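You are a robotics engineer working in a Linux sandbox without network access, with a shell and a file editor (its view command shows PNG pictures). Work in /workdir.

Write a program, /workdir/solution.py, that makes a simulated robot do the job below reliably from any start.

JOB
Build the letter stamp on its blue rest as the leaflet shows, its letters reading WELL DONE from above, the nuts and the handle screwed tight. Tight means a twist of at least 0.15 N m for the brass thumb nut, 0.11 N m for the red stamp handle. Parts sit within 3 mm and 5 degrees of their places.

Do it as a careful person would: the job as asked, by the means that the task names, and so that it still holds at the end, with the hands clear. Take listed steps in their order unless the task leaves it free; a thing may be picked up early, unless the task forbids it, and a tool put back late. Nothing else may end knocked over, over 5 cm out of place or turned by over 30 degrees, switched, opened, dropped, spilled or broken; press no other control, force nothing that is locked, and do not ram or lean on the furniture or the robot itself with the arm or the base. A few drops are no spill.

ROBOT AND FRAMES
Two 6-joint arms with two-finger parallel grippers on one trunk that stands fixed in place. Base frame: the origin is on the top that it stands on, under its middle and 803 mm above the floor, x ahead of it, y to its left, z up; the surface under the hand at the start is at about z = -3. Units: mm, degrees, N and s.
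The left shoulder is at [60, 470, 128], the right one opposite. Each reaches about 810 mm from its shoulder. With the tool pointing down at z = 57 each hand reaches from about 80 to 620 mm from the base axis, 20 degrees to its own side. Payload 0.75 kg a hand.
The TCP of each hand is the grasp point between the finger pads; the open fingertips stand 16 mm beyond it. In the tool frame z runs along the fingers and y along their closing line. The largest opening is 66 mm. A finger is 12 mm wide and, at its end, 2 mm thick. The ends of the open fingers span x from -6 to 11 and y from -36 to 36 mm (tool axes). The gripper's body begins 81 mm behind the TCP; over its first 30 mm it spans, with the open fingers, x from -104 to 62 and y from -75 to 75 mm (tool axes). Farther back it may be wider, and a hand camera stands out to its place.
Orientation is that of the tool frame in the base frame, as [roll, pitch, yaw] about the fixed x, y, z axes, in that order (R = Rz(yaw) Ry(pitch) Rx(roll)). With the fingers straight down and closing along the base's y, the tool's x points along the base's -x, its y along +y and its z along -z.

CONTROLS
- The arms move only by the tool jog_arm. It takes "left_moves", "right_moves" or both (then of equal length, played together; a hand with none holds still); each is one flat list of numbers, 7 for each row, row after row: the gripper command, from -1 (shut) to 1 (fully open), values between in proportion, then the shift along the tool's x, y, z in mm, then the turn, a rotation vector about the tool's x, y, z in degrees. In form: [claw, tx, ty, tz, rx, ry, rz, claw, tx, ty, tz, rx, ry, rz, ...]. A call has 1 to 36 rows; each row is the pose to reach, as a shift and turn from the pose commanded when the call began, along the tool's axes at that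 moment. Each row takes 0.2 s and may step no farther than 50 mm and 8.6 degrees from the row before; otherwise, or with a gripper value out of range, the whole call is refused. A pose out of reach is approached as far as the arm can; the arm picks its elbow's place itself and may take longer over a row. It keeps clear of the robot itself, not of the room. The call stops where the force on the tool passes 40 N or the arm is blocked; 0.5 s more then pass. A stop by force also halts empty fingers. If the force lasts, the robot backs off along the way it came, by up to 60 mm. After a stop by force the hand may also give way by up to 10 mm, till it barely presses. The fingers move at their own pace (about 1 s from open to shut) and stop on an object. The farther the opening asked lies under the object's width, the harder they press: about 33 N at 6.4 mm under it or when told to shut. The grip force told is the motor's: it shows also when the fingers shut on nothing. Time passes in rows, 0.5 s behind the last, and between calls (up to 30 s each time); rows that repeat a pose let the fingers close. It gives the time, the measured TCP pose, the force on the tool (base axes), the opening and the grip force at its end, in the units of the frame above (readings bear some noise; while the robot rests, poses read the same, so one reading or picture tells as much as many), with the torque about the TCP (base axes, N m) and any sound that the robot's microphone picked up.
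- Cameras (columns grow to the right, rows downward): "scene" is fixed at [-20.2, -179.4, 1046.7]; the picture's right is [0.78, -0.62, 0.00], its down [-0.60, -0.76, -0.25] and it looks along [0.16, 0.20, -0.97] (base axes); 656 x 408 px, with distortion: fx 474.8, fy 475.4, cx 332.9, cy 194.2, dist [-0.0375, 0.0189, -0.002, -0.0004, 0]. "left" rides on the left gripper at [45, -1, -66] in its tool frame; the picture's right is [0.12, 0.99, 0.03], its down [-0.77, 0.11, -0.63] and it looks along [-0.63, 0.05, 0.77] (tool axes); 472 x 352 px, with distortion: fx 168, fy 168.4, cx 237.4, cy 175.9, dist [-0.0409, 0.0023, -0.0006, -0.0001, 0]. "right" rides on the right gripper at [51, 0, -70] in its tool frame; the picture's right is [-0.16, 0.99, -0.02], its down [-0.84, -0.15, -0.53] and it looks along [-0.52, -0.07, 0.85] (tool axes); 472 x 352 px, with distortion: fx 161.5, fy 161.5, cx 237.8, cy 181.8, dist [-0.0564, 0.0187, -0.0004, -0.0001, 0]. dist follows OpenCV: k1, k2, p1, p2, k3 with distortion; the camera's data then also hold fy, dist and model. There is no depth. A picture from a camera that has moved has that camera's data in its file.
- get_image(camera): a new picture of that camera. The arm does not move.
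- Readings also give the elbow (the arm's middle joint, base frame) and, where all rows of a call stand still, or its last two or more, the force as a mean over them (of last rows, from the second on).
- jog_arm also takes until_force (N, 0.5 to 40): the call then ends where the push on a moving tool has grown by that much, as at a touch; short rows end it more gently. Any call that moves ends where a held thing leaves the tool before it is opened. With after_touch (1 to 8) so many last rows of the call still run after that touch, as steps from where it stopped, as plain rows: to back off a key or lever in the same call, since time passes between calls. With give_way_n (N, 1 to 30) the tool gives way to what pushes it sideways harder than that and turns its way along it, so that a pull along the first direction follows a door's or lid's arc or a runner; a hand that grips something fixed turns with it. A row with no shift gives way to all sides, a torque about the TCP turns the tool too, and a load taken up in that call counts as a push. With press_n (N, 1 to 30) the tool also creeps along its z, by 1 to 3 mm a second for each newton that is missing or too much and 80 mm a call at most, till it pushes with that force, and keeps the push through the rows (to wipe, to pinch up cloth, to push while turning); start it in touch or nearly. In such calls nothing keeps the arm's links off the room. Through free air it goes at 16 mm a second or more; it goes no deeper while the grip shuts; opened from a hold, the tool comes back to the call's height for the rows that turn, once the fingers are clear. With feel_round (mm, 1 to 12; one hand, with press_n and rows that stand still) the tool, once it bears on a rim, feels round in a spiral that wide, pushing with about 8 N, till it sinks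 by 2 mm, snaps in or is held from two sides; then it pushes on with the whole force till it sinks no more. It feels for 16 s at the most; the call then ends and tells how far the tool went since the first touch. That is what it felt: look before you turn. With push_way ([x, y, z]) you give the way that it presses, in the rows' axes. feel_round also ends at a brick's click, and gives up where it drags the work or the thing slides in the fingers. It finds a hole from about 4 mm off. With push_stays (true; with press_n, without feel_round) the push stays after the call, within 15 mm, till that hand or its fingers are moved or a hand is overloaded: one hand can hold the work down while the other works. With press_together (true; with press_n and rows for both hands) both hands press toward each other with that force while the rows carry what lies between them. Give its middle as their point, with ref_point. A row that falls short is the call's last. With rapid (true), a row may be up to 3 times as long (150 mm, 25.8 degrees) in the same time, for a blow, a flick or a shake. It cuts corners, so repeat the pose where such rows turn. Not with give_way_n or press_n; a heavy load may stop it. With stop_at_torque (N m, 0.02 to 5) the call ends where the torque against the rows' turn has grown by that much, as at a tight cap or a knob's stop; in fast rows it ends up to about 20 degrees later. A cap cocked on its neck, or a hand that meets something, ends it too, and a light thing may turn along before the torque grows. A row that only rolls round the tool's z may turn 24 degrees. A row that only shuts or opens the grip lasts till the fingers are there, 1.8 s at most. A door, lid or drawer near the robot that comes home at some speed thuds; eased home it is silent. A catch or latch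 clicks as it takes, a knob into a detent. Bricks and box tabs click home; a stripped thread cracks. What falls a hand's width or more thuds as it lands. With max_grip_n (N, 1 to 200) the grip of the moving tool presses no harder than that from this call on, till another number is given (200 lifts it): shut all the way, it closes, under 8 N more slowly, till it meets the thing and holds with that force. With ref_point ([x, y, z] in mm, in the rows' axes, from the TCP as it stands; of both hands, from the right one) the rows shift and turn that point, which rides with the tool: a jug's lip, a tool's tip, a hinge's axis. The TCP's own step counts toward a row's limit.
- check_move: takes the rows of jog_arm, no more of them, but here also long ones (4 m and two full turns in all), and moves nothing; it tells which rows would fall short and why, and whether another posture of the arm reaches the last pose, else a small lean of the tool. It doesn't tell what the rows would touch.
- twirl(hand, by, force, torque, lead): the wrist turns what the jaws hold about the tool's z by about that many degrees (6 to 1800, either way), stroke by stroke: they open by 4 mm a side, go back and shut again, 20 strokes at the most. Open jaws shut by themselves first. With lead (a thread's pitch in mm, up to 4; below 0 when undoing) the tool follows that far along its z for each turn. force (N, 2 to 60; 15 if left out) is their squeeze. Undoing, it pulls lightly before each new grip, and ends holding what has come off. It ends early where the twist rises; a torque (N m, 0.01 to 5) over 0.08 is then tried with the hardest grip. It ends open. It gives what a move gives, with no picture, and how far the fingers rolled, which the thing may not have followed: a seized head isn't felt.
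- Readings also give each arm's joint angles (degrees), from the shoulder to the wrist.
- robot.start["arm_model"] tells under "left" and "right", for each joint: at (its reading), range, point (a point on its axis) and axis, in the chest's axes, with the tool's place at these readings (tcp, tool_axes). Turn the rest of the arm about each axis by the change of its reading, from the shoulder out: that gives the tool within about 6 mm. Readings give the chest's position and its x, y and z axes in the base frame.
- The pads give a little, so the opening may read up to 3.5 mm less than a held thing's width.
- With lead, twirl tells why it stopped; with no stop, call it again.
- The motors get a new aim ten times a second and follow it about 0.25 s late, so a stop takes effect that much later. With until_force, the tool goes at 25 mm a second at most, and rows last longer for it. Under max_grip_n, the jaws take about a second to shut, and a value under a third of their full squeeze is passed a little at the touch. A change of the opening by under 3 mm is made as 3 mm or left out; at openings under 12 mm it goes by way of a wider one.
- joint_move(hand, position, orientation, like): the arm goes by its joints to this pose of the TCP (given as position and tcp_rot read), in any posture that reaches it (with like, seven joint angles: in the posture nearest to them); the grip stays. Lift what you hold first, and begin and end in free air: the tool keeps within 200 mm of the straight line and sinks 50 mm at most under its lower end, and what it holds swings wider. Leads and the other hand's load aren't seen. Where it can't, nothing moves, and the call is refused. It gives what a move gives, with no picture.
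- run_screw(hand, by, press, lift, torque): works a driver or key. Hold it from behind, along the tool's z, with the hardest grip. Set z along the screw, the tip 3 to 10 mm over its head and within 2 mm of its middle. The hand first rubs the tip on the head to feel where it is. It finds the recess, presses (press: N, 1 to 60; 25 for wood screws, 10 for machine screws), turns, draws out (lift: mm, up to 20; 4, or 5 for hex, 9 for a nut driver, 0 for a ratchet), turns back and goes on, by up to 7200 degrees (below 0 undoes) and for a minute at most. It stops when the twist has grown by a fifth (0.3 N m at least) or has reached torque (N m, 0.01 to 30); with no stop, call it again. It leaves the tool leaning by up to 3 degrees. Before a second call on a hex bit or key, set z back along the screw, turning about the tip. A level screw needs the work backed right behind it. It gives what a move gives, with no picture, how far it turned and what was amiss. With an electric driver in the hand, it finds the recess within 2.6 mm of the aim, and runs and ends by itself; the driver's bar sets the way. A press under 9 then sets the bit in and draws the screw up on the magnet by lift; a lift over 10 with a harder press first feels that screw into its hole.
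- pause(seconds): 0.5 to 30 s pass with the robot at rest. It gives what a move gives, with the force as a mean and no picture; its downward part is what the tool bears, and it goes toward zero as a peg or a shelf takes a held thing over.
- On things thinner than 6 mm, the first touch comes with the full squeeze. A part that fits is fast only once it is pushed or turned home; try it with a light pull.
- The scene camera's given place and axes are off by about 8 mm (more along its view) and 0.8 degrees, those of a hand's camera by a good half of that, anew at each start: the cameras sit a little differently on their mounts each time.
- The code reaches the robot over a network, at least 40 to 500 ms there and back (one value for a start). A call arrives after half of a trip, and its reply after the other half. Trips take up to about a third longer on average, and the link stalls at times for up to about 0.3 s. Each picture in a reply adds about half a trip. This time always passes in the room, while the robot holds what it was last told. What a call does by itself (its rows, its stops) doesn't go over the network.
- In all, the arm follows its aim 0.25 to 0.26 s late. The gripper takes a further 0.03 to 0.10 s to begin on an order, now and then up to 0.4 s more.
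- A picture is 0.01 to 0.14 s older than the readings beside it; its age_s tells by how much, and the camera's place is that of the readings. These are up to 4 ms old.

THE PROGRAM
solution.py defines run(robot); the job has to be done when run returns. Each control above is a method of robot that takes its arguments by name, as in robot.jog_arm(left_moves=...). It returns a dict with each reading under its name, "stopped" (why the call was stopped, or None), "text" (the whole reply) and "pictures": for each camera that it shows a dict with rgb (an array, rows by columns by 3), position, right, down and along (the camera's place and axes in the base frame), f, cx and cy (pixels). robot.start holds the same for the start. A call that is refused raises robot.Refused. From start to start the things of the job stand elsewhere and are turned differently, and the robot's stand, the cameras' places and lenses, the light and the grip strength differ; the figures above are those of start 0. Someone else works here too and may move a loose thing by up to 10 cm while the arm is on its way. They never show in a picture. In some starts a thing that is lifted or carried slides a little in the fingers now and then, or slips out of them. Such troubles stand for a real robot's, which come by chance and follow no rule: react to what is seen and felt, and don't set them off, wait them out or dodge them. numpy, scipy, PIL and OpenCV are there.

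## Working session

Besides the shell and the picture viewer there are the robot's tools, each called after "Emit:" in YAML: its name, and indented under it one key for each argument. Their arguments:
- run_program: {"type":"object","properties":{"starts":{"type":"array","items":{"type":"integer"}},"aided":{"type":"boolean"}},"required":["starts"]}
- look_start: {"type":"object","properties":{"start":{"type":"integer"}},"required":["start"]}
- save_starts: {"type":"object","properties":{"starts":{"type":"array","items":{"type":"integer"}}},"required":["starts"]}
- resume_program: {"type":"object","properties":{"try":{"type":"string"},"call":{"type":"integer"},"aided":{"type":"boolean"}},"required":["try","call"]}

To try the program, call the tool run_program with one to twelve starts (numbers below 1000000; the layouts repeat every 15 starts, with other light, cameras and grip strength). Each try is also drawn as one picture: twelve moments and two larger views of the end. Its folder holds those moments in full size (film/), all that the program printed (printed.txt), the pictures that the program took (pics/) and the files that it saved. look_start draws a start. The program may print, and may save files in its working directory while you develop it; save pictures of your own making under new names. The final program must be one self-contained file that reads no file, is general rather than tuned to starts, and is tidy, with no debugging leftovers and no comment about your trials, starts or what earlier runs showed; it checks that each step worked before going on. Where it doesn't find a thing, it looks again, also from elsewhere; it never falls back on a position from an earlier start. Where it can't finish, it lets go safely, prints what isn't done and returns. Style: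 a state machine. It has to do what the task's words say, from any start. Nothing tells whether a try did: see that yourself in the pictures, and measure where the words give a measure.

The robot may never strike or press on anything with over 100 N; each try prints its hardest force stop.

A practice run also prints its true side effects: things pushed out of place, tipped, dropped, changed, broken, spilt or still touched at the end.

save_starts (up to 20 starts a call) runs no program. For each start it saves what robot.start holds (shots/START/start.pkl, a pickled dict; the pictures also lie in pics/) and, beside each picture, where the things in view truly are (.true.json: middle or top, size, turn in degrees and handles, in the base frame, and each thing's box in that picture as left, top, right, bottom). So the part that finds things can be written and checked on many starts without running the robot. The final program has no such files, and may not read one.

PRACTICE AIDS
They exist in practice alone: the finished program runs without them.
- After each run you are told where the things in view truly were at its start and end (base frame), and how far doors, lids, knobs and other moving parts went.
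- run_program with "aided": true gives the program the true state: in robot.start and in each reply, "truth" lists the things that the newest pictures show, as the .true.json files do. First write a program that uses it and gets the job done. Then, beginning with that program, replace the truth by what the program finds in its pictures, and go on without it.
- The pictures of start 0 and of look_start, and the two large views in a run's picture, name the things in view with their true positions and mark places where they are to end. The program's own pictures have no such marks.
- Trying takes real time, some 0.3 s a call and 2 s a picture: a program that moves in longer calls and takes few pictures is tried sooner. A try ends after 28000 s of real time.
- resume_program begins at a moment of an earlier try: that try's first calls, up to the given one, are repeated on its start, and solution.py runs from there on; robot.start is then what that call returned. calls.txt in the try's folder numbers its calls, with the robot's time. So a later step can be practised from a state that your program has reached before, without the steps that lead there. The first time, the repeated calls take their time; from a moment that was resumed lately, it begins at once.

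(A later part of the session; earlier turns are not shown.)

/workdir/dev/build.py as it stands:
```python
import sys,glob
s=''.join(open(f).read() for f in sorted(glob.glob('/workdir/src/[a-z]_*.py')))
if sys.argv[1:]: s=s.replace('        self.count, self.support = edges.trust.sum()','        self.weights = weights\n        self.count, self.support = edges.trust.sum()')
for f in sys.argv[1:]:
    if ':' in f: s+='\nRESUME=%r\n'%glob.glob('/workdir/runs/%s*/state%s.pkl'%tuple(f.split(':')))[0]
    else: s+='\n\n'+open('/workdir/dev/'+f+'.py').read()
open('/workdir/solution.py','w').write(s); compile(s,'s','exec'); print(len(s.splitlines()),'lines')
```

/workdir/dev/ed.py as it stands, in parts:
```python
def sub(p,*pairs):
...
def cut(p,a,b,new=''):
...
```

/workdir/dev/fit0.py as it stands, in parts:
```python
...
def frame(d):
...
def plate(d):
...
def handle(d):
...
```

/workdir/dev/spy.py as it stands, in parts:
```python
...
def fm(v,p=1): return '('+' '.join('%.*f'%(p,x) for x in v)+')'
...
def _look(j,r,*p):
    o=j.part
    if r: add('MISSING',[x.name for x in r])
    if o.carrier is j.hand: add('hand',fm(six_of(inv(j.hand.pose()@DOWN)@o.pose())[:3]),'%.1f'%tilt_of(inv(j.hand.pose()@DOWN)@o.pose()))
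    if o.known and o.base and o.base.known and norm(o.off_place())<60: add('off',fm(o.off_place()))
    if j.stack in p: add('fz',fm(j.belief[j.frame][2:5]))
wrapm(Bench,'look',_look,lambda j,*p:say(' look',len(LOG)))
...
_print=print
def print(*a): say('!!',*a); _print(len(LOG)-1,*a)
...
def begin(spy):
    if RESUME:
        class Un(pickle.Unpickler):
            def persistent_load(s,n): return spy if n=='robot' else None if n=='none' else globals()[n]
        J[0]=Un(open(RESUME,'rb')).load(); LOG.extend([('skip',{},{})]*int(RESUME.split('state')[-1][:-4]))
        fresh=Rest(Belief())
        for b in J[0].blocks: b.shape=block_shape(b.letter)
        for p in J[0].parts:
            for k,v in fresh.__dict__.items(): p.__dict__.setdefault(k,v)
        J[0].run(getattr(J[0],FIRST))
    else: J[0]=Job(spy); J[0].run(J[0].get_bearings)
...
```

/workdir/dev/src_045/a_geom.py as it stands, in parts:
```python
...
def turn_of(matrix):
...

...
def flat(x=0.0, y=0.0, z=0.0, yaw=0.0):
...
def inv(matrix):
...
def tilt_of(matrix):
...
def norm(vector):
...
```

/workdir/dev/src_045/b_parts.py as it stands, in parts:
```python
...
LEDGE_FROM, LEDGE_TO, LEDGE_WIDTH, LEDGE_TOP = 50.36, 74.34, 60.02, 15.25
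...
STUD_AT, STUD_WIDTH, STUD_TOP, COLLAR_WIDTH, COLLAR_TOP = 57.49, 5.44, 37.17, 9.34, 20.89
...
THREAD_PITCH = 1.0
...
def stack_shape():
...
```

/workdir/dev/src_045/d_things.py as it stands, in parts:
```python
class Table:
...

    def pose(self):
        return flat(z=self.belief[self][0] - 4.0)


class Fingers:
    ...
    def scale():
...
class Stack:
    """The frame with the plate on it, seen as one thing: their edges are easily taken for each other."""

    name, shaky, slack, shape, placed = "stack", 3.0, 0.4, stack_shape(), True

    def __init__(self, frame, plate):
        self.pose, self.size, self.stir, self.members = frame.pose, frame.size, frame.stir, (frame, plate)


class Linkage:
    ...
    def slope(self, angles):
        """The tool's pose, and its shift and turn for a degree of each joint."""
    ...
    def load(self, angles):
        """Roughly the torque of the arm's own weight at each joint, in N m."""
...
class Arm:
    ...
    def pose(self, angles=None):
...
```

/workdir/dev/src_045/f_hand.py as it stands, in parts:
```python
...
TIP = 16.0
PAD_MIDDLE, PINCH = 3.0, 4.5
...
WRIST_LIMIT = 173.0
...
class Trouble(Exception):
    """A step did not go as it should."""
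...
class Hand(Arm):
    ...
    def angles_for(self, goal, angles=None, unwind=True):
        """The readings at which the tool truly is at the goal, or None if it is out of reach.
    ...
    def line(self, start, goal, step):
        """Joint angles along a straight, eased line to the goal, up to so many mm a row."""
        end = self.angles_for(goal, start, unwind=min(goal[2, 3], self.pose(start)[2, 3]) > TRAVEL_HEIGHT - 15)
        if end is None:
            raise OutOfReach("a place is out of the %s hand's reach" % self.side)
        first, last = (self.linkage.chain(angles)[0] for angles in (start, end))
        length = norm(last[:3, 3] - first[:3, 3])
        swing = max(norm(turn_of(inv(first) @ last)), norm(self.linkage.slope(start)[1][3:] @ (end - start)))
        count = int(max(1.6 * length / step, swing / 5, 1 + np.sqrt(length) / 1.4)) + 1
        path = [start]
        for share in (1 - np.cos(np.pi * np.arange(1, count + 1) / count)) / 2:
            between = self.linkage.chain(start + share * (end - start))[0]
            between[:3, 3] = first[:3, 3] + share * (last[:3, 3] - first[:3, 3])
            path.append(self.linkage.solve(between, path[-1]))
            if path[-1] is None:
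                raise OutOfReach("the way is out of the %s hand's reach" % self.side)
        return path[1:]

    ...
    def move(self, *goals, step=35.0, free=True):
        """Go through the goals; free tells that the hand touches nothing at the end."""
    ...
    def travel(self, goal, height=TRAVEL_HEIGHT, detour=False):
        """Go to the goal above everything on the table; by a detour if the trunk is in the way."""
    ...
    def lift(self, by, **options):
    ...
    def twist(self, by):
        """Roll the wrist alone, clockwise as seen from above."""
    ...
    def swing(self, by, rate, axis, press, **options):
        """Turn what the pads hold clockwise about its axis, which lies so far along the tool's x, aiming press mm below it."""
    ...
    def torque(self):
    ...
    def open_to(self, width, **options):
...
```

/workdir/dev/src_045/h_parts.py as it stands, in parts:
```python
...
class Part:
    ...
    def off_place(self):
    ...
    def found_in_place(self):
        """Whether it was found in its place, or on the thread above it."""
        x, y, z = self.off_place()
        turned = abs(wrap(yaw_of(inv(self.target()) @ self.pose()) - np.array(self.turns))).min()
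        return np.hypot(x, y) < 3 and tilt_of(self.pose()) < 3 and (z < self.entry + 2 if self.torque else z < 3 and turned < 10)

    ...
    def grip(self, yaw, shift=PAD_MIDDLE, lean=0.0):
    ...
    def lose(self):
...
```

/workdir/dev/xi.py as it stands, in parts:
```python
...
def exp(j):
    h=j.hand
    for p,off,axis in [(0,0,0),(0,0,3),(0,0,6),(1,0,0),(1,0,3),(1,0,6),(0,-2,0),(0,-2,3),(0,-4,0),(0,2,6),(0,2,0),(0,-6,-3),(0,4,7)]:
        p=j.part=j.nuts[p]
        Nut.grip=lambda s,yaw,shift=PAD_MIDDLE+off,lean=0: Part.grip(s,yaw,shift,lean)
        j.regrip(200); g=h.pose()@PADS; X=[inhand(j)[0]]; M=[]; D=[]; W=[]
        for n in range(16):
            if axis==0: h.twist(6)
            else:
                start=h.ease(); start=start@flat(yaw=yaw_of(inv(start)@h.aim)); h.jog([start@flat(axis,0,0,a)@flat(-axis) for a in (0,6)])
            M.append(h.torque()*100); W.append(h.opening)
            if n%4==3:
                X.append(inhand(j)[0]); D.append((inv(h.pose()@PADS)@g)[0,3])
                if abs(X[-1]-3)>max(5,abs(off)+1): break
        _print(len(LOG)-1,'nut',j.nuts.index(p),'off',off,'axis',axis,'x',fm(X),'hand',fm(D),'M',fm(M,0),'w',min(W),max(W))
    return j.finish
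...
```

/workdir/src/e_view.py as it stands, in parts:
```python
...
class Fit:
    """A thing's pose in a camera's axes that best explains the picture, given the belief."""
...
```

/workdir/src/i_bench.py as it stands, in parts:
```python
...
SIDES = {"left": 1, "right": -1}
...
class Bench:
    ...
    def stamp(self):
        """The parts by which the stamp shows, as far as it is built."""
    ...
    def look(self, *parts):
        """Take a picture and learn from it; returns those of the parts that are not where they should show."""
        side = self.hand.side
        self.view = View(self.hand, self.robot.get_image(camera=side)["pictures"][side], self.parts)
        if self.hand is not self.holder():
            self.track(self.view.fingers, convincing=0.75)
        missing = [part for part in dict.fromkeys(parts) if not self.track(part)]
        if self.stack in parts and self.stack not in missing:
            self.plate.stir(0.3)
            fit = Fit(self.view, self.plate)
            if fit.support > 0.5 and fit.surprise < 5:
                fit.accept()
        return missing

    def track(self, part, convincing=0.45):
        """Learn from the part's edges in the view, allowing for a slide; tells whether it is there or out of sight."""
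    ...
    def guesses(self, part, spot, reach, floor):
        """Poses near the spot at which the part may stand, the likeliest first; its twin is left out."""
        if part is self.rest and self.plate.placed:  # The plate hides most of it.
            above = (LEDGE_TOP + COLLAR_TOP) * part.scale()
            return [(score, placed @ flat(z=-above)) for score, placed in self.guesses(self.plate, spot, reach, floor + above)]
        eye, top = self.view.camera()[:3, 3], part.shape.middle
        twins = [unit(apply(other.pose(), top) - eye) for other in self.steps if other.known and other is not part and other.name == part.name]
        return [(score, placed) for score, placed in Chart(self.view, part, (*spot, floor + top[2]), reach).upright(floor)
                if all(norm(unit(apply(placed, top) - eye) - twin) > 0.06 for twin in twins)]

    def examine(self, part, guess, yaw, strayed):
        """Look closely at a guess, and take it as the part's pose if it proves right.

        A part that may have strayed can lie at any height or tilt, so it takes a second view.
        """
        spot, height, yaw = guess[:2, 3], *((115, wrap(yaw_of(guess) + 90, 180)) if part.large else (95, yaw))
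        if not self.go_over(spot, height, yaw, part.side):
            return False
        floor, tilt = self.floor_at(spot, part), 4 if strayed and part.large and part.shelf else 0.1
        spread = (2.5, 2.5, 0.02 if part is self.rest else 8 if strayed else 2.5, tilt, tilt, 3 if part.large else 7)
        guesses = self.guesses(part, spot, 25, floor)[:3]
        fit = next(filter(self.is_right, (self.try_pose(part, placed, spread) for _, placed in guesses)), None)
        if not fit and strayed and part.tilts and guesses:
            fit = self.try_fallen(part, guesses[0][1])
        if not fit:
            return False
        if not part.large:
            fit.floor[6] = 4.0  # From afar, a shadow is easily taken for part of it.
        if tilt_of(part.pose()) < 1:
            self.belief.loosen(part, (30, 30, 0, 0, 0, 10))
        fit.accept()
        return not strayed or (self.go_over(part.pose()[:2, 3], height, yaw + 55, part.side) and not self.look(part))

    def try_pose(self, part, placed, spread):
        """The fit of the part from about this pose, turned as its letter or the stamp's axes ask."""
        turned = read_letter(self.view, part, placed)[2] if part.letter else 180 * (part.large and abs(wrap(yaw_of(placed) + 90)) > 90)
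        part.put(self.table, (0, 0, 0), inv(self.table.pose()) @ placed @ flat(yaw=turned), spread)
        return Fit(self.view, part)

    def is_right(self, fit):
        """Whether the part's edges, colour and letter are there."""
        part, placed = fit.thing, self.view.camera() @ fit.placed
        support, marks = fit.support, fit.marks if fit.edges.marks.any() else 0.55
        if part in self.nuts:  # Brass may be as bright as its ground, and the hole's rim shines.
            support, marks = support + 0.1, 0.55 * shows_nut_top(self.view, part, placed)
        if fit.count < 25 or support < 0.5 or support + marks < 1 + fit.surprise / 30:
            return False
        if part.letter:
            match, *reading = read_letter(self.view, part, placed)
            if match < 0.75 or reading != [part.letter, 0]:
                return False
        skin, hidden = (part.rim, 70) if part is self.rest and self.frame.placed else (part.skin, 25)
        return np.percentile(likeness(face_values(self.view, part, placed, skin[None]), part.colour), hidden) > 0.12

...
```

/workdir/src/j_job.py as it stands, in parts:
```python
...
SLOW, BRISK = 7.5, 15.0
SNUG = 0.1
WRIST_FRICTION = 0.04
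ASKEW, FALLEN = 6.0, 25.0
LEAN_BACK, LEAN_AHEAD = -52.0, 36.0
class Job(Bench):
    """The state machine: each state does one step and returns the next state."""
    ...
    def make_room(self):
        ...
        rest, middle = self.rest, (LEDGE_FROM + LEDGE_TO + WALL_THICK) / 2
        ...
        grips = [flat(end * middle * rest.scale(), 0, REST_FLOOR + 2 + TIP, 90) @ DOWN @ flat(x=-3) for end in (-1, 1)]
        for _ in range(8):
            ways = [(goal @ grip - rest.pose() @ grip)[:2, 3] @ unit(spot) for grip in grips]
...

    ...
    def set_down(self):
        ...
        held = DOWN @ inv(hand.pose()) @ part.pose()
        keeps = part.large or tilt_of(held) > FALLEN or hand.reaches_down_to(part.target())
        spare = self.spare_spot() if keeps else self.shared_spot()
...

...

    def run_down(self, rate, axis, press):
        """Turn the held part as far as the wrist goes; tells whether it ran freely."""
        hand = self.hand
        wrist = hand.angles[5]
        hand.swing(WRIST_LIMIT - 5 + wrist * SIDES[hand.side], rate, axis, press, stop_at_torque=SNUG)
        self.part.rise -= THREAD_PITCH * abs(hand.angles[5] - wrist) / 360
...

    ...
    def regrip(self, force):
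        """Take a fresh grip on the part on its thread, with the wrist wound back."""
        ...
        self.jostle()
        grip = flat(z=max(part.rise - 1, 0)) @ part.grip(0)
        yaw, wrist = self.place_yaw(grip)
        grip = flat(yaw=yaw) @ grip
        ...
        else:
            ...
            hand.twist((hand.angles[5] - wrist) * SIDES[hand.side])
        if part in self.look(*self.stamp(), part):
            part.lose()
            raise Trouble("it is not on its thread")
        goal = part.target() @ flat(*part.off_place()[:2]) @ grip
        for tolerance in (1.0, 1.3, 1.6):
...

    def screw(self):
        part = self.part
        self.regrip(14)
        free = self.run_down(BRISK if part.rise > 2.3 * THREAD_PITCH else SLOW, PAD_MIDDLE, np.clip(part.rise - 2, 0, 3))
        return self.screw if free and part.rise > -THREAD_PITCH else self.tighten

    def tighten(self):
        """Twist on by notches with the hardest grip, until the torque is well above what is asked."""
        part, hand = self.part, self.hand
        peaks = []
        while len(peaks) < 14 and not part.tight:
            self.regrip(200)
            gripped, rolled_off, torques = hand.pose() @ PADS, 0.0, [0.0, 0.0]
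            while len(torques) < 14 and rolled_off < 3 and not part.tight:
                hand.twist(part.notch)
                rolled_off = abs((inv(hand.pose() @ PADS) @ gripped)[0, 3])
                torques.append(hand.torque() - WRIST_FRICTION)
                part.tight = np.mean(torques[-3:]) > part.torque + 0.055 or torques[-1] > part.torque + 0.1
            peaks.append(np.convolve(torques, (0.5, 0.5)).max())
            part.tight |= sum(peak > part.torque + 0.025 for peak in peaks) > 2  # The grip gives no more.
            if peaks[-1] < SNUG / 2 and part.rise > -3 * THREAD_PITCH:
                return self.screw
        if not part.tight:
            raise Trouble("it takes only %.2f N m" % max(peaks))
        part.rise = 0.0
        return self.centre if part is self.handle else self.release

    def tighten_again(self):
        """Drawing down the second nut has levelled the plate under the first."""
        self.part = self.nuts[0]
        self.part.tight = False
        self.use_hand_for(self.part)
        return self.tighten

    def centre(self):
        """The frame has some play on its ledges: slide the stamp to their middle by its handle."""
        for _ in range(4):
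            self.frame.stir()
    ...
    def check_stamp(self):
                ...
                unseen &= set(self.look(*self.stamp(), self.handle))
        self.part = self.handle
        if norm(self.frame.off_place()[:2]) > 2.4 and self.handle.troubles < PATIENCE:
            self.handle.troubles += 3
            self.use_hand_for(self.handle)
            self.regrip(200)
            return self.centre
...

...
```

View /workdir/v/a.png

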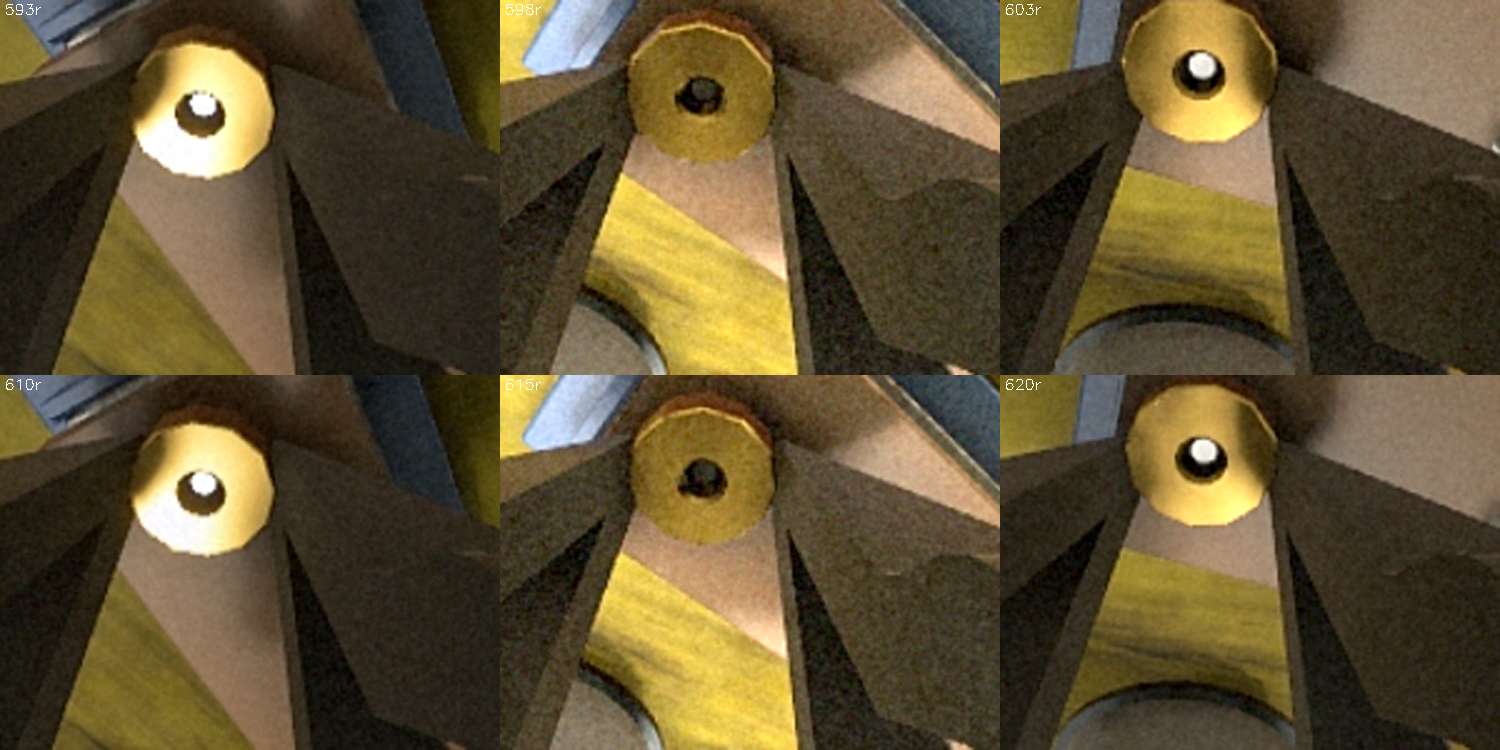

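```bash
cd /workdir && cat > dev/dr.py <<'E'
import pickle,numpy as np,sys,glob
from scipy.spatial.transform import Rotation as R
for d in sorted(sum((glob.glob('/workdir/runs/%s*'%a) for a in sys.argv[1:]),[])):
    L=pickle.load(open(d+'/log.pkl','rb')); out=[]; cur=None; prev=None
    for i,(n,k,q) in enumerate(L):
        if n!='jog_arm' or 'right_moves' not in k: continue
        Rm=R.from_euler('xyz',q['right_tcp_rot'],degrees=True).as_matrix(); p=np.array(q['right_position']); m=np.reshape(k['right_moves'],(-1,7))
        if len(m)<=3 and 1.5<m[-1,6]<7 and m[0,0]==-1 and q['right_grasp_force']>18 and abs(m[-1,6]-m[0,6])>1:
            if cur is None: cur=dict(i=i,c=prev[1]+prev[0]@[3,0,11.5],x=[],M=[],w=q['right_width'],f=q['right_grasp_force']); out.append(cur)
            cur['x'].append((Rm.T@(cur['c']-p))[0]-3); cur['M'].append(q['right_moment'][2])
        else: cur=None
        prev=Rm,p
    print(d[-11:])
    for c in out: print('  ',c['i'],'w %.0f f %.0f'%(c['w'],c['f']),'drift %.1f'%c['x'][-1],' '.join('%d'%round(100*m) for m in c['M']))
E
python dev/dr.py 044
```

```text
044_start23
   666 w 20 f 33 drift 2.0 9 17 14 20 25 28 34
   757 w 21 f 33 drift 2.7 14 15 11 10 10 15 15 15 13 18 16 11
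   775 w 20 f 33 drift 0.6 13 17 17 19 18 19 18 14 20 21 22 21
   792 w 21 f 33 drift 1.3 17 21 23 22 22 24 28
   808 w 20 f 33 drift -0.5 36
   865 w 29 f 33 drift -0.1 15 21 20 26
044_start64
   419 w 21 f 27 drift -0.6 10 13 14 16 19 21 29 31
   505 w 22 f 27 drift 0.8 12 12 15 14 15 13 13 12 13 10 9 11
   523 w 22 f 27 drift -0.1 14 10 13 18 15 15 17 16 13 18 18 11
   541 w 22 f 27 drift -0.5 12 15 13 19 21 19 15 17 17 15 16 17
   558 w 22 f 27 drift 3.4 16 20 19 15 17 14 9
   571 w 21 f 27 drift 2.5 16 15 20 14 18 19 24 19 22 23 18 18
   590 w 21 f 27 drift 0.2 22 24 24 25 24 24 29
   605 w 21 f 26 drift 0.2 16 36
   652 w 30 f 27 drift 0.2 21 22 24
044_start65
   441 w 23 f 33 drift 0.4 25 25 24
   532 w 22 f 33 drift -0.7 13 17 13 16 13 17 16 19 15 16 16 20
   550 w 22 f 33 drift 1.0 21 20 18 21 18 19 21 18 20 19 19 22
   567 w 22 f 33 drift -0.2 20 20 22 23 25 19 26 25 23
   584 w 22 f 33 drift -0.1 40
   636 w 31 f 33 drift 0.0 15 17 22 20 21
044_start66
   381 w 21 f 33 drift 3.2 15 22 16 19 21 14 13 2 18 29 29
   466 w 21 f 34 drift 2.7 12 -1 9 16 15 19 15 17 12 17 20 17
   485 w 20 f 33 drift 0.6 15 19 22 19 18 18 17 21 23 23 22 26
   503 w 21 f 33 drift 0.3 27 27 22
   515 w 21 f 33 drift 3.6 21 10 6 14
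   525 w 21 f 34 drift 2.1 17 7 5 16 37
   584 w 29 f 33 drift 0.0 19 21 20 22
044_start68
   472 w 20 f 33 drift -0.3 17 13 14 21 24 30
   579 w 21 f 33 drift 0.8 17 17 19 18 20 21 23 22 25 24 25
   598 w 21 f 33 drift 0.1 35
   656 w 29 f 33 drift -0.3 15 22 18 21 21 23
044_start71
   392 w 20 f 33 drift -0.4 13 20 21 24 29
   489 w 20 f 33 drift 0.7 12 10 15 14 12 11 14 16 16 14 15 17
   506 w 21 f 33 drift -0.0 13 19 16 15 24 19 19 18 19 19 20 20
   524 w 21 f 33 drift 1.4 22 23 22 21 23 22 26 27
   540 w 22 f 33 drift 1.6 23 19 9 8 31
   597 w 29 f 33 drift 0.1 20 22 25
044_start72
   384 w 21 f 32 drift -0.3 11 11 23 29 28
   463 w 21 f 33 drift 0.4 12 15 13 13 14 16 17 19 16 16 15 17
   480 w 21 f 33 drift 0.3 17 17 20 20 13 15 20 19 17 17 20 16
   498 w 21 f 33 drift 0.9 21 18 21 15 16 23 17 20 19 23 19 19
   515 w 21 f 33 drift 0.3 23 27 24
   526 w 22 f 34 drift 2.3 22 18 3 9 30
   574 w 30 f 33 drift 0.1 15 22 19 24
044_start73
   377 w 23 f 30 drift 3.7 17 21 17 13 7 20 22
   390 w 22 f 29 drift 0.1 16 24 29 28
   464 w 22 f 30 drift 1.2 13 9 10 18 13 15 11 14 15 13 12 12
   483 w 22 f 29 drift 0.7 14 15 14 14 19 13 14 14 15 15 18 23
   500 w 22 f 30 drift -0.0 17 18 18 20 20 21 20 18 22 27 24 23
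   520 w 23 f 30 drift 0.5 22 13 16 38
   568 w 31 f 30 drift 0.3 14 16 24 19 22
```

```bash
cd /workdir && for r in runs/04[234]*; do echo $r; awk '/SCREW|SEAT/{p=$2} /torque grew/{getline; printf "   %s %s %s %s M%s F%s%s%s d%s %s %s\n",p,$2,$4,$5,$7,$13,$14,$15,$16,$17,$18} /left the tool/&&/!!/{print "   " $0}' $r/say.txt | cut -c1-110; done 2>/dev/null | head -120
```

```text
runs/042_start65
   nut 397 j7 41.5 M-0.05 F(-021) d(1.7 1.3 19.2)
runs/042_start67
   nut 364 j7 -140.0 M-0.01 F(0-4-0) d(-2.3 -0.7 19.5)
   nut 449 j7 3.0 M-0.06 F(-0-20) d(1.0 1.6 19.6)
   handle 562 j7 85.3 M-0.18 F(-1-11) d(1.7 0.3 38.4)
runs/042_start68
   nut 494 j7 100.9 M-0.01 F(021) d(8.5 -4.0 16.3)
   !! nut: stopped in row 7 (right hand): the held thing left the tool; the commanded pose is now the measured
runs/042_start69
   nut 398 j7 -14.4 M-0.07 F(014) d(0.3 3.0 20.2)
   nut 479 j7 -121.6 M-0.04 F(0-02) d(-3.0 -0.9 19.6)
   handle 587 j7 149.6 M-0.19 F(-1-20) d(0.9 -3.0 40.1)
runs/042_start70
   nut 372 j7 157.9 M-0.09 F(0-10) d(0.4 -2.8 17.0)
   nut 465 j7 -154.9 M-0.10 F(111) d(0.1 -1.6 20.4)
   handle 555 j7 -149.6 M-0.19 F(0-11) d(-1.4 -1.7 40.9)
runs/042_start72
runs/042_start73
runs/042_start74
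   nut 399 j7 -33.7 M-0.08 F(-024) d(-1.5 3.4 19.2)
   nut 483 j7 -108.4 M-0.08 F(0-11) d(-1.0 -0.7 18.9)
   handle 592 j7 85.7 M-0.25 F(0-10) d(2.5 -0.8 39.0)
runs/043_start60
runs/043_start61
runs/043_start62
runs/043_start68
runs/043_start69
runs/043_start70
runs/044_start23
   nut 658 j7 72.5 M0.00 F(-0-10) d(2.7 0.3 19.4)
   nut 750 j7 4.9 M-0.03 F(134) d(2.2 3.3 19.8)
   handle 858 j7 -120.0 M-0.20 F(030) d(-4.2 -0.8 40.4)
runs/044_start64
   nut 412 j7 -68.5 M-0.09 F(076) d(-1.9 1.8 20.0)
   nut 498 j7 -13.1 M0.02 F(-1-10) d(1.3 2.0 19.7)
   handle 644 j7 165.9 M0.00 F(02-0) d(0.7 -2.0 39.7)
runs/044_start65
   !! frame: stopped in row 6 (right hand): the held thing left the tool; the commanded pose is now the measur
   nut 434 j7 -128.4 M-0.08 F(132) d(-3.3 -0.8 20.1)
   nut 526 j7 -121.0 M-0.03 F(0-1-1) d(-1.8 -1.1 20.8)
   handle 629 j7 -21.2 M-0.17 F(-020) d(-0.6 2.1 42.6)
runs/044_start66
   nut 375 j7 -97.2 M-0.06 F(-022) d(-0.6 -0.5 20.3)
   nut 458 j7 -140.8 M-0.02 F(-0-1-1) d(-2.0 -2.5 20.5)
   handle 577 j7 -9.3 M-0.17 F(-1-2-0) d(-0.2 2.2 39.4)
runs/044_start68
   !! plate: stopped in row 7 (right hand): the held thing left the tool; the commanded pose is now the measur
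   nut 464 j7 65.9 M0.01 F(-2-70) d(3.7 -0.7 20.1)
   nut 571 j7 -119.6 M-0.01 F(-1-3-0) d(-5.7 -1.6 19.8)
   handle 647 j7 -113.9 M-0.14 F(120) d(-2.9 -0.5 37.9)
runs/044_start71
   nut 385 j7 -9.7 M-0.04 F(-1-40) d(-0.2 2.1 20.2)
   nut 481 j7 -121.6 M-0.05 F(-0-1-0) d(-3.2 -0.8 19.6)
   handle 590 j7 -86.4 M-0.21 F(-1-21) d(-2.6 0.2 40.4)
runs/044_start72
   nut 376 j7 58.9 M-0.09 F(-2-30) d(2.2 0.1 19.4)
   nut 456 j7 -106.3 M-0.06 F(000) d(-4.7 0.3 19.2)
   handle 566 j7 139.2 M-0.15 F(-1-2-0) d(-0.0 -1.7 41.2)
runs/044_start73
   nut 369 j7 123.5 M-0.06 F(123) d(1.3 -2.3 20.3)
   nut 457 j7 -114.8 M-0.06 F(1-10) d(-2.0 -0.6 20.1)
   handle 560 j7 134.8 M-0.13 F(-0-3-1) d(1.4 -3.3 42.2)
```

```bash
cd /workdir && python - <<'E'
s=open('dev/xi.py').read()
s=s.replace("[(0,0,0),(0,0,3),(0,0,6),(1,0,0),(1,0,3),(1,0,6),(0,-2,0),(0,-2,3),(0,-4,0),(0,2,6),(0,2,0),(0,-6,-3),(0,4,7)]","[(0,-2,0),(0,-4,0),(1,-2,0),(1,-4,0),(0,-5,0),(0,-6,0),(0,-7,0),(0,-8,0),(0,-9,0),(0,-10,0),(0,-11,0)]")
s=s.replace("range(16)","range(8)").replace("if abs(X[-1]-3)>max(5,abs(off)+1): break","if X[-1]>5.5: break")
open('dev/xi.py','w').write(s)
E
python dev/build.py spy xi 044_start65:587
```

```text
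2022 lines
```

Emit:
resume_program:
  try: "044_start65"
  call: 587
  aided: true

```text
start 65: the program ran to its end; ended at 1280 s after 79 calls; force stops 0; side effects: the hand isn't clear of word back; picture: runs/047_start65/film.png
truly, at the start (base frame, mm): blue stamp rest middle [157.0, -57.0, 8.0], turned -99.0 degrees; white letter frame middle [74.0, -257.0, 34.0], turned 90.0 degrees; red letter block middle [95.0, 230.0, 19.0], turned 89.0 degrees; yellow letter block middle [89.0, 110.0, 19.0], turned -9.0 degrees; green letter block middle [39.0, 113.0, 19.0], turned 87.0 degrees; green letter block middle [91.0, 150.0, 19.0], turned -88.0 degrees; blue letter block middle [43.0, 193.0, 19.0], turned -9.0 degrees; orange letter block middle [48.0, 273.0, 19.0], turned 175.0 degrees; purple letter block middle [93.0, 190.0, 19.0], turned 0.0 degrees; yellow letter block middle [98.0, 270.0, 19.0], turned 177.0 degrees; brown back plate middle [156.0, -267.0, 23.0], turned 100.0 degrees; brass thumb nut middle [-2.0, -199.0, 11.0], turned -157.0 degrees; brass thumb nut middle [-1.0, -319.0, 11.0], turned -112.0 degrees; red stamp handle middle [-2.0, -259.0, 27.0], turned -37.0 degrees; letter stamp leaflet middle [488.0, -52.0, 123.0], turned -84.0 degrees; blank white sheet middle [308.0, 299.0, -3.0], its own corners [[228.0, 399.0, -1.0], [240.0, 190.0, 0.0], [387.0, 198.0, -3.0], [376.0, 408.0, -3.0]], 100% lying open
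truly, at the end (base frame, mm): blue stamp rest middle [156.0, -57.0, 8.0], turned -100.0 degrees; white letter frame middle [155.0, -57.0, 32.0], turned 81.0 degrees; red letter block middle [177.0, -29.0, 21.0], turned -99.0 degrees; green letter block middle [167.0, -91.0, 22.0], turned -99.0 degrees; green letter block middle [170.0, -70.0, 22.0], turned -100.0 degrees; yellow letter block middle [174.0, -49.0, 22.0], turned -99.0 degrees; brown back plate middle [155.0, -56.0, 43.0], turned 80.0 degrees; brass thumb nut middle [146.0, -116.0, 50.0], turned -26.0 degrees; brass thumb nut middle [165.0, 3.0, 50.0], turned 86.0 degrees; red stamp handle middle [-2.0, -260.0, 27.0], turned -37.0 degrees; blank white sheet middle [308.0, 299.0, -3.0], its own corners [[228.0, 399.0, -1.0], [240.0, 190.0, 0.0], [387.0, 198.0, -3.0], [376.0, 408.0, -3.0]], 100% lying open; red ink pad lid middle [436.0, 342.0, 8.0], turned to -0.0 degrees (shut 0.0, open 178.0); red ink pad middle [437.0, 341.0, 2.0], turned -66.0 degrees; pink letter block middle [41.0, 154.0, 19.0], turned -93.0 degrees; letter board middle [69.0, 192.0, 6.0], turned -93.0 degrees; yellow slip middle [282.0, 529.0, -3.0], its own corners [[235.0, 606.0, 0.0], [225.0, 458.0, -3.0], [330.0, 451.0, 0.0], [340.0, 599.0, -3.0]], 100% lying open
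truly, parts that move: red ink pad lid turns from 0 (shut) to 178 (open) degrees: -0 at the start, -0 to -0 on the way, -0 at the end
603 nut 0 off -2 axis 0 x (1.4 3.2 6.4) hand (1.3 4.2) M (44 34 27 15 4 20 41 38) w 22.0 22.9
619 nut 0 off -4 axis 0 x (-0.3 -4.3 -9.1) hand (-3.2 -9.9) M (37 39 32 6 17 23 39 18) w 19.6 22.7
635 nut 1 off -2 axis 0 x (1.0 0.5 0.5) hand (-0.5 -0.9) M (7 15 28 20 28 30 27 31) w 22.0 22.0
651 nut 1 off -4 axis 0 x (-0.3 -1.2 -1.4) hand (-1.2 -2.2) M (13 18 27 32 29 28 29 32) w 22.0 22.0
666 nut: stopped in row 2 (right hand): the held thing left the tool; the commanded pose is now the measured one
Traceback (most recent call last):
  File "solution.py", line 1963, in run
    try: begin(Spy(robot))
         ~~~~~^^^^^^^^^^^^
  File "solution.py", line 1959, in begin
    J[0].run(getattr(J[0],FIRST))
    ~~~~~~~~^^^^^^^^^^^^^^^^^^^^^
  File "solution.py", line 1440, in run
    state = state()
  File "solution.py", line 2019, in recover
    def recover(j): raise KeyboardInterrupt
                    ^^^^^^^^^^^^^^^^^^^^^^^
KeyboardInterrupt

calls 667 pics 19 (256 24) real 284 cpu 4
```

```bash
cd /workdir && cat dev/ed.py; grep -n "PADS\|PAD_MIDDLE\|\.stack\|members" src/*.py | cut -c1-170; sed -n 1,40p src/a_geom.py
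```

```text
def sub(p,*pairs):
    s=open('/workdir/src/'+p).read()
    for a,b in pairs:
        assert s.count(a)==1,(p,a,s.count(a)); s=s.replace(a,b)
    open('/workdir/src/'+p,'w').write(s)
def cut(p,a,b,new=''):
    s=open('/workdir/src/'+p).read(); i=s.index(a); j=s.index(b,i+1) if b else len(s); old=s[i:j]
    open('/workdir/src/'+p,'w').write(s[:i]+new+s[j:]); return old
src/a_geom.py:101:        return np.stack([u, v], -1) * self.focal + self.centre
src/d_things.py:39:        self.pose, self.size, self.stir, self.members = frame.pose, frame.size, frame.stir, (frame, plate)
src/e_view.py:135:        for thing in [self.fingers] + [thing for thing in self.things if thing.known and thing not in looked_for.members]:
src/f_hand.py:7:PAD_MIDDLE, PINCH = 3.0, 4.5
src/f_hand.py:8:PADS = pose((PAD_MIDDLE, 0, TIP - PINCH))
src/h_parts.py:20:        self.belief, self.base, self.home, self.members = belief, base, home, (self,)
src/h_parts.py:76:    def grip(self, yaw, shift=PAD_MIDDLE, lean=0.0):
src/i_bench.py:25:        self.stack = Stack(self.frame, self.plate)
src/i_bench.py:44:        body = [self.stack] if self.plate.placed else [self.frame] if self.frame.placed else []
src/i_bench.py:54:        if self.stack in parts and self.stack not in missing:
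src/j_job.py:185:        return flat(*head[:2, 3], height, yaw) @ leaning(lean) @ DOWN @ flat(-PAD_MIDDLE, aside, PINCH - TIP)
src/j_job.py:306:        before = self.view.colours(spots, self.stack)
src/j_job.py:309:        if_free, if_fast = (norm(self.view.colours(spots + way, self.stack) - before) for way in (0, (part.pose() - held)[:3, 3]))
src/j_job.py:354:        free = self.run_down(BRISK if part.rise > 2.3 * THREAD_PITCH else SLOW, PAD_MIDDLE, np.clip(part.rise - 2, 0, 3))
src/j_job.py:363:            gripped, rolled_off, torques = hand.pose() @ PADS, 0.0, [0.0, 0.0]
src/j_job.py:366:                rolled_off = abs((inv(hand.pose() @ PADS) @ gripped)[0, 3])
import itertools

import cv2
import numpy as np
from scipy import ndimage
from scipy.spatial import ConvexHull
from scipy.spatial.transform import Rotation


# ---------------------------------------------------------------- geometry

def turn(vector):
    """Rotation matrix of a rotation vector in degrees."""
    return cv2.Rodrigues(np.radians(np.asarray(vector, float)))[0]


def turn_of(matrix):
    axis = np.array([matrix[2, 1] - matrix[1, 2], matrix[0, 2] - matrix[2, 0], matrix[1, 0] - matrix[0, 1]])
    angle = np.arctan2(norm(axis), np.trace(matrix[:3, :3]) - 1)
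    if angle > 3:
        return Rotation.from_matrix(matrix[:3, :3]).as_rotvec(degrees=True)
    return unit(axis) * np.degrees(angle)


def pose(place=(0, 0, 0), rotation=None):
    matrix = np.eye(4)
    matrix[:3, 3] = place
    if rotation is not None:
        matrix[:3, :3] = rotation
    return matrix


def flat(x=0.0, y=0.0, z=0.0, yaw=0.0):
    return pose((x, y, z), turn((0, 0, yaw)))


def leaning(angle):
    """The pose that tips z toward x."""
    return pose(rotation=turn((0, angle, 0)))
```

```bash
cd /workdir && python - <<'E'
exec(open('/workdir/dev/ed.py').read())
sub('d_things.py',
('''    name, shaky, slack, shape, placed = "stack", 3.0, 0.4, stack_shape(), True
''','''    name, shaky, slack, shape, letter = "stack", 3.0, 0.4, stack_shape(), None
'''),
('''frame.stir, (frame, plate)
''','''frame.stir, (frame, plate)
        self.colour, self.rim = plate.colour, plate.skin
'''))
sub('f_hand.py',
('''PAD_MIDDLE, PINCH = 3.0, 4.5
PADS = pose((PAD_MIDDLE, 0, TIP - PINCH))
''','''PAD_MIDDLE, PINCH = 3.0, 4.5
PIVOT = 1.0  # From here a part that slips round in the pads has the farthest to roll to their edges.
PADS = pose((PIVOT, 0, TIP - PINCH))
'''),
('''        swing = max(norm(turn_of(inv(first) @ last)), norm(self.linkage.slope(start)[1][3:] @ (end - start)))
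        count = int(max(1.6 * length / step, swing / 5, 1 + np.sqrt(length) / 1.4)) + 1
''','''        swing = max(norm(turn_of(inv(first) @ last)), *(norm(self.linkage.slope(at)[1][3:] @ (end - start)) for at in (start, end)))
        count = int(max(1.6 * length / step, swing / 4.6, 1 + np.sqrt(length) / 1.4)) + 1
'''))
sub('h_parts.py',
('''    def pose(self):
        return self.carrier''','''    def pose(self):
        if self.carrier is None:
            raise Trouble("it is not known where the %s is" % self.name)
        return self.carrier'''),
('''else z < 3 and turned < 10)''','''else z < 3 - self.large and turned < 10)'''))
sub('i_bench.py',
('''        body = [self.stack] if self.plate.placed else [self.frame] if self.frame.placed else []
        return [self.rest] + body + [nut for nut in self.nuts if nut.done]
''','''        return [self.rest] + [part for part in (self.frame, *self.nuts) if part.done and self.frame.placed]

    def shown(self, part):
        """The thing as which the part is seen."""
        return self.stack if part is self.frame and self.plate.placed else part
'''),
('''if not self.track(part)]
        if self.stack in parts and self.stack not in missing:''','''if not self.track(self.shown(part))]
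        if self.plate.placed and self.frame in parts and self.frame not in missing:'''),
('''        if part is self.rest and self.plate.placed:  # The plate hides most of it.
            above = (LEDGE_TOP + COLLAR_TOP) * part.scale()
''','''        if part in (self.rest, self.frame) and self.plate.placed:  # The plate hides most of it.
            above = (COLLAR_TOP + LEDGE_TOP * (part is self.rest)) * part.scale()
'''),
('''        spread = (2.5, 2.5, 0.02''','''        aside = 7 if part is self.rest and self.plate.placed else 2.5
        spread = (aside, aside, 0.02'''),
('''spread)
        return Fit(self.view, part)
''','''spread)
        return Fit(self.view, self.shown(part))
'''),
('''        skin, hidden = (part.rim, 70) if part is self.rest and self.frame.placed else (part.skin, 25)
''','''        covered = part is self.stack or (part is self.rest and (self.frame.placed or self.plate.placed))
        skin, hidden = (part.rim, 70) if covered else (part.skin, 25)
'''))
sub('j_job.py',
('''SNUG = 0.1
''','''SNUG = 0.1
SAFE_SLIP = 36.0
'''),
('''keeps = part.large or tilt_of(held) > FALLEN or hand''','''keeps = part.large or tilt_of(held) > FALLEN or not part.base.known or hand'''),
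('''@ part.grip(0)
''','''@ part.grip(0, PIVOT)
'''),
('''        if part in self.look(*self.stamp(), part):
            part.lose()
            raise Trouble("it is not on its thread")
''','''        missing = self.look(*self.stamp(), part)
        if part in missing:
            moved = missing[0] if self.frame in missing else part
            moved.lose()
            raise Trouble("the %s is not in its place" % moved.name)
'''),
('''    def run_down(self, rate, axis, press):
''','''    def roll_left(self):
        """How much farther the wrist can turn clockwise."""
        return WRIST_LIMIT - 5 + self.hand.angles[5] * SIDES[self.hand.side]

    def run_down(self, rate, axis, press):
'''),
('''hand.swing(WRIST_LIMIT - 5 + wrist * SIDES[hand.side], rate''','''hand.swing(self.roll_left(), rate'''),
('''        self.part = self.handle
        if norm''','''        self.part = self.handle
        if self.frame in unseen or self.frame.off_place()[2] > 2:
            self.frame.lose()
            raise Trouble("the stamp does not lie on its ledges")
        if norm'''))
cut('j_job.py','    def screw(self):','    def tighten_again','''    def screw(self):
        """Run the part down its thread; a nut would slip in this light grip, so its last turns are left."""
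        part = self.part
        nearly_down = part.rise < 2.3 * THREAD_PITCH
        if nearly_down and part in self.nuts:
            return self.tighten
        self.regrip(14)
        free = self.run_down(SLOW if nearly_down else BRISK, PIVOT, np.clip(part.rise - 2, 0, 3))
        return self.screw if free and part.rise > -THREAD_PITCH else self.tighten

    def tighten(self):
        """Twist on with the hardest grip, until the torque is well above what is asked."""
        part, peaks = self.part, [SNUG]
        while not part.tight:
            if len(peaks) > 24 or part.rise < -3 * THREAD_PITCH:
                part.rise = 0.0
                raise Trouble("it takes only %.2f N m" % peaks[-1])
            self.regrip(200)
            peaks.append(self.twist_on(peaks[-1]))
            part.tight |= sum(peak > part.torque + 0.025 for peak in peaks) > 3  # The grip gives no more.
        part.rise = 0.0
        return self.centre if part is self.handle else self.release

    def twist_on(self, expected):
        """Turn by notches, short ones against a load, and no farther than the pads may slip; tells the peak torque."""
        part, hand = self.part, self.hand
        gripped, torques, loaded = hand.pose() @ PADS, [0.0, min(expected, SNUG)], 0.0
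        while not part.tight and loaded < SAFE_SLIP and self.roll_left() > 18 and abs((inv(hand.pose() @ PADS) @ gripped)[0, 3]) < 3.5:
            free = max(torques[-4:]) < 0.07
            notch, loaded = (3 * part.notch, 0.0) if free else (part.notch, loaded + part.notch)
            hand.twist(notch)
            part.rise -= THREAD_PITCH * notch / 360
            torques.append(hand.torque() - WRIST_FRICTION)
            part.tight = np.mean(torques[-3:]) > part.torque + 0.055 or torques[-1] > part.torque + 0.1
        return np.convolve([0.0] + torques[2:], (0.5, 0.5)).max()

''')
E
sed -i 's/if j.stack in p: add/if j.plate.placed and j.frame in p: add/' dev/spy.py
cat > dev/xj.py <<'E'
# knock the stamp off its seat behind the program's back
rng=np.random.default_rng(int(_time.time()*1000)%9999); KN=[0]
def knock(j):
    h=j.hand; KN[0]+=1
    h.open_to(66,max_grip_n=200); g=min((j.frame.pose()@j.frame.grip(y,0) for y in(0,180)),key=lambda g:abs(h.angles_for(g)[5]))
    h.travel(flat(z=60)@g); h.move(g,step=8,free=False); h.open_to(0); h.lift(10)
    d=rng.uniform(-1,1,3)*(16,12,10)*(1,.5,1,.4)[KN[0]%4]; c=h.pose()[:3,3]
    h.move(flat(*d[:2])@pose(c)@flat(yaw=d[2])@pose(-c)@h.pose(),free=False); h.lift(-4,free=False); h.open_to(66); h.lift(70)
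    _print(len(LOG)-1,'knocked',fm(d)); j.look(); _print(tru())
    for p in j.parts: p.troubles=0
def tru(): return [(t['name'].split()[-1],t['centre'],t['yaw'],t.get('tilt')) for t in TRUTH[0] if t['name'].split()[-1] in('rest','frame')]
_ch=Job.choose
def choose(j):
    if j.frame.placed and all(n.done for n in j.nuts) and (KN[0]<2 or j.handle.done and KN[0]<4):
        _print('before',tru()); knock(j)
        return j.check_stamp if j.handle.done else j.tighten_again
    return _ch(j)
Job.choose=choose
E
python dev/build.py spy xj 044_start65:587
```

```text
2043 lines
```

Emit:
resume_program:
  try: "044_start65"
  call: 587
  aided: true

```text
start 65: the program ran to its end; ended at 1236 s after 22 calls; force stops 0; side effects: none; picture: runs/048_start65/film.png
truly, at the start (base frame, mm): blue stamp rest middle [157.0, -57.0, 8.0], turned -99.0 degrees; white letter frame middle [74.0, -257.0, 34.0], turned 90.0 degrees; red letter block middle [95.0, 230.0, 19.0], turned 89.0 degrees; yellow letter block middle [89.0, 110.0, 19.0], turned -9.0 degrees; green letter block middle [39.0, 113.0, 19.0], turned 87.0 degrees; green letter block middle [91.0, 150.0, 19.0], turned -88.0 degrees; blue letter block middle [43.0, 193.0, 19.0], turned -9.0 degrees; orange letter block middle [48.0, 273.0, 19.0], turned 175.0 degrees; purple letter block middle [93.0, 190.0, 19.0], turned 0.0 degrees; yellow letter block middle [98.0, 270.0, 19.0], turned 177.0 degrees; brown back plate middle [156.0, -267.0, 23.0], turned 100.0 degrees; brass thumb nut middle [-2.0, -199.0, 11.0], turned -157.0 degrees; brass thumb nut middle [-1.0, -319.0, 11.0], turned -112.0 degrees; red stamp handle middle [-2.0, -259.0, 27.0], turned -37.0 degrees; letter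 stamp leaflet middle [488.0, -52.0, 123.0], turned -84.0 degrees; blank white sheet middle [308.0, 299.0, -3.0], its own corners [[228.0, 399.0, -1.0], [240.0, 190.0, 0.0], [387.0, 198.0, -3.0], [376.0, 408.0, -3.0]], 100% lying open
truly, at the end (base frame, mm): blue stamp rest middle [156.0, -57.0, 8.0], turned -100.0 degrees; white letter frame middle [154.0, -63.0, 36.0], turned 79.0 degrees; brown back plate middle [153.0, -61.0, 47.0], turned 79.0 degrees; brass thumb nut middle [142.0, -121.0, 56.0], turned 41.0 degrees; brass thumb nut middle [166.0, -3.0, 51.0], turned 86.0 degrees; red stamp handle middle [-2.0, -260.0, 27.0], turned -37.0 degrees; blank white sheet middle [308.0, 299.0, -3.0], its own corners [[228.0, 399.0, -1.0], [240.0, 190.0, 0.0], [387.0, 198.0, -3.0], [376.0, 408.0, -3.0]], 100% lying open; red ink pad lid middle [436.0, 342.0, 8.0], turned to -0.0 degrees (shut 0.0, open 178.0); red ink pad middle [437.0, 341.0, 2.0], turned -66.0 degrees; stamp parts board middle [79.0, -258.0, 6.0], turned -89.0 degrees; yellow slip middle [282.0, 529.0, -3.0], its own corners [[235.0, 606.0, 0.0], [225.0, 458.0, -3.0], [330.0, 451.0, 0.0], [340.0, 599.0, -3.0]], 100% lying open; pink letter block middle [41.0, 154.0, 19.0], turned -93.0 degrees; black letter block middle [46.0, 234.0, 19.0], turned -93.0 degrees; letter board middle [69.0, 192.0, 6.0], turned -93.0 degrees; letter stamp leaflet middle [488.0, -52.0, 123.0], turned -84.0 degrees; desk lamp middle [498.0, 549.0, 224.0], turned -90.0 degrees
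truly, parts that move: red ink pad lid turns from 0 (shut) to 178 (open) degrees: -0 at the start, -0 to -0 on the way, -0 at the end
before []
597 knocked (-3.0 -4.0 -2.1)
[('rest', [156.0, -57.0, 8.0], -100.0, 0), ('frame', [154.0, -63.0, 36.0], 79.0, 3)]
602 nut: the frame is not in its place
326, in find
    if self.examine(part, guess, yaw, again or part.hint is not None):
       ~~~~~~~~~~~~^^^^^^^^^^^^^^^^^^^^^^^^^^^^^^^^^^^^^^^^^^^^^^^^^^
  File "solution.py", line 1374, in examine
    fit = next(filter(self.is_right, (self.try_pose(part, placed, spread) for _, placed in guesses)), None)
  File "solution.py", line 1405, in is_right
    skin, hidden = (part.rim, 70) if covered else (part.skin, 25)
                    ^^^^^^^^
AttributeError: 'Stack' object has no attribute 'rim'

calls 610 pics 4 (69 3) real 74 cpu 2
```

```bash
cd /workdir && sed -i 's/        fresh=Rest(Belief())/        fresh=Rest(Belief()); J[0].stack=Stack(J[0].frame,J[0].plate)/' dev/spy.py && python dev/build.py spy xj 044_start65:587
```

```text
2043 lines
```

Emit:
resume_program:
  try: "044_start65"
  call: 587
  aided: true

```text
start 65: the program ran to its end; ended at 1661 s after 236 calls; force stops 0; side effects: none; picture: runs/049_start65/film.png
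truly, at the start (base frame, mm): blue stamp rest middle [157.0, -57.0, 8.0], turned -99.0 degrees; white letter frame middle [74.0, -257.0, 34.0], turned 90.0 degrees; red letter block middle [95.0, 230.0, 19.0], turned 89.0 degrees; yellow letter block middle [89.0, 110.0, 19.0], turned -9.0 degrees; green letter block middle [39.0, 113.0, 19.0], turned 87.0 degrees; green letter block middle [91.0, 150.0, 19.0], turned -88.0 degrees; blue letter block middle [43.0, 193.0, 19.0], turned -9.0 degrees; orange letter block middle [48.0, 273.0, 19.0], turned 175.0 degrees; purple letter block middle [93.0, 190.0, 19.0], turned 0.0 degrees; yellow letter block middle [98.0, 270.0, 19.0], turned 177.0 degrees; brown back plate middle [156.0, -267.0, 23.0], turned 100.0 degrees; brass thumb nut middle [-2.0, -199.0, 11.0], turned -157.0 degrees; brass thumb nut middle [-1.0, -319.0, 11.0], turned -112.0 degrees; red stamp handle middle [-2.0, -259.0, 27.0], turned -37.0 degrees; letter stamp leaflet middle [488.0, -52.0, 123.0], turned -84.0 degrees; blank white sheet middle [308.0, 299.0, -3.0], its own corners [[228.0, 399.0, -1.0], [240.0, 190.0, 0.0], [387.0, 198.0, -3.0], [376.0, 408.0, -3.0]], 100% lying open
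truly, at the end (base frame, mm): blue stamp rest middle [156.0, -56.0, 8.0], turned -100.0 degrees; white letter frame middle [156.0, -56.0, 32.0], turned 80.0 degrees; brown back plate middle [156.0, -55.0, 43.0], turned 80.0 degrees; brass thumb nut middle [146.0, -116.0, 50.0], turned 43.0 degrees; brass thumb nut middle [166.0, 3.0, 50.0], turned 88.0 degrees; red stamp handle middle [156.0, -55.0, 66.0], turned 69.0 degrees; blank white sheet middle [308.0, 299.0, -3.0], its own corners [[228.0, 399.0, -1.0], [240.0, 190.0, 0.0], [387.0, 198.0, -3.0], [376.0, 408.0, -3.0]], 100% lying open; stamped sheet middle [327.0, -375.0, -3.0], its own corners [[231.0, -267.0, -1.0], [222.0, -479.0, -3.0], [427.0, -485.0, 0.0], [430.0, -270.0, -3.0]], 100% lying open; red ink pad lid middle [436.0, 342.0, 8.0], turned to -0.0 degrees (shut 0.0, open 178.0); red ink pad middle [437.0, 341.0, 2.0], turned -66.0 degrees; stamp parts board middle [79.0, -259.0, 6.0], turned -89.0 degrees; yellow slip middle [282.0, 529.0, -3.0], its own corners [[235.0, 606.0, 0.0], [225.0, 458.0, -3.0], [330.0, 451.0, 0.0], [340.0, 599.0, -3.0]], 100% lying open; black letter block middle [46.0, 234.0, 19.0], turned -93.0 degrees; letter board middle [69.0, 192.0, 6.0], turned -93.0 degrees; violet ink pad lid middle [264.0, -575.0, 8.0], turned to -0.0 degrees (shut 0.0, open 178.0); violet ink pad middle [265.0, -576.0, 2.0], turned -48.0 degrees
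truly, parts that move: red ink pad lid turns from 0 (shut) to 178 (open) degrees: -0 at the start, -0 to -0 on the way, -0 at the end; violet ink pad lid turns from 0 (shut) to 178 (open) degrees: -0 at the start, -0 to -0 on the way, -0 at the end
before []
597 knocked (1.9 4.1 3.7)
[('rest', [156.0, -57.0, 8.0], -100.0, 0), ('frame', [158.0, -57.0, 36.0], 83.0, 2)]
before [('rest', [156.0, -56.0, 8.0], -100.0, 0), ('frame', [156.0, -56.0, 32.0], 80.0, 0)]
618 knocked (4.9 -3.1 -5.7)
[('rest', [156.0, -56.0, 8.0], -100.0, 0), ('frame', [153.0, -59.0, 36.0], 78.0, 3)]
before [('rest', [156.0, -56.0, 8.0], -100.0, 0), ('frame', [151.0, -58.0, 36.0], 77.0, 3)]
727 knocked (4.2 1.5 -2.7)
[('rest', [156.0, -56.0, 8.0], -100.0, 0), ('frame', [156.0, -57.0, 35.0], 79.0, 6)]
734 handle: the stamp does not lie on its ledges
before [('rest', [156.0, -56.0, 8.0], -100.0, 0), ('frame', [157.0, -57.0, 32.0], 80.0, 0)]
773 knocked (-11.5 -1.5 2.6)
[('rest', [156.0, -56.0, 8.0], -100.0, 0), ('frame', [144.0, -60.0, 38.0], 83.0, 0)]
784 handle: the frame is not in its place
823 The stamp is built.
calls 824 pics 66 (831 66) real 915 cpu 19
```

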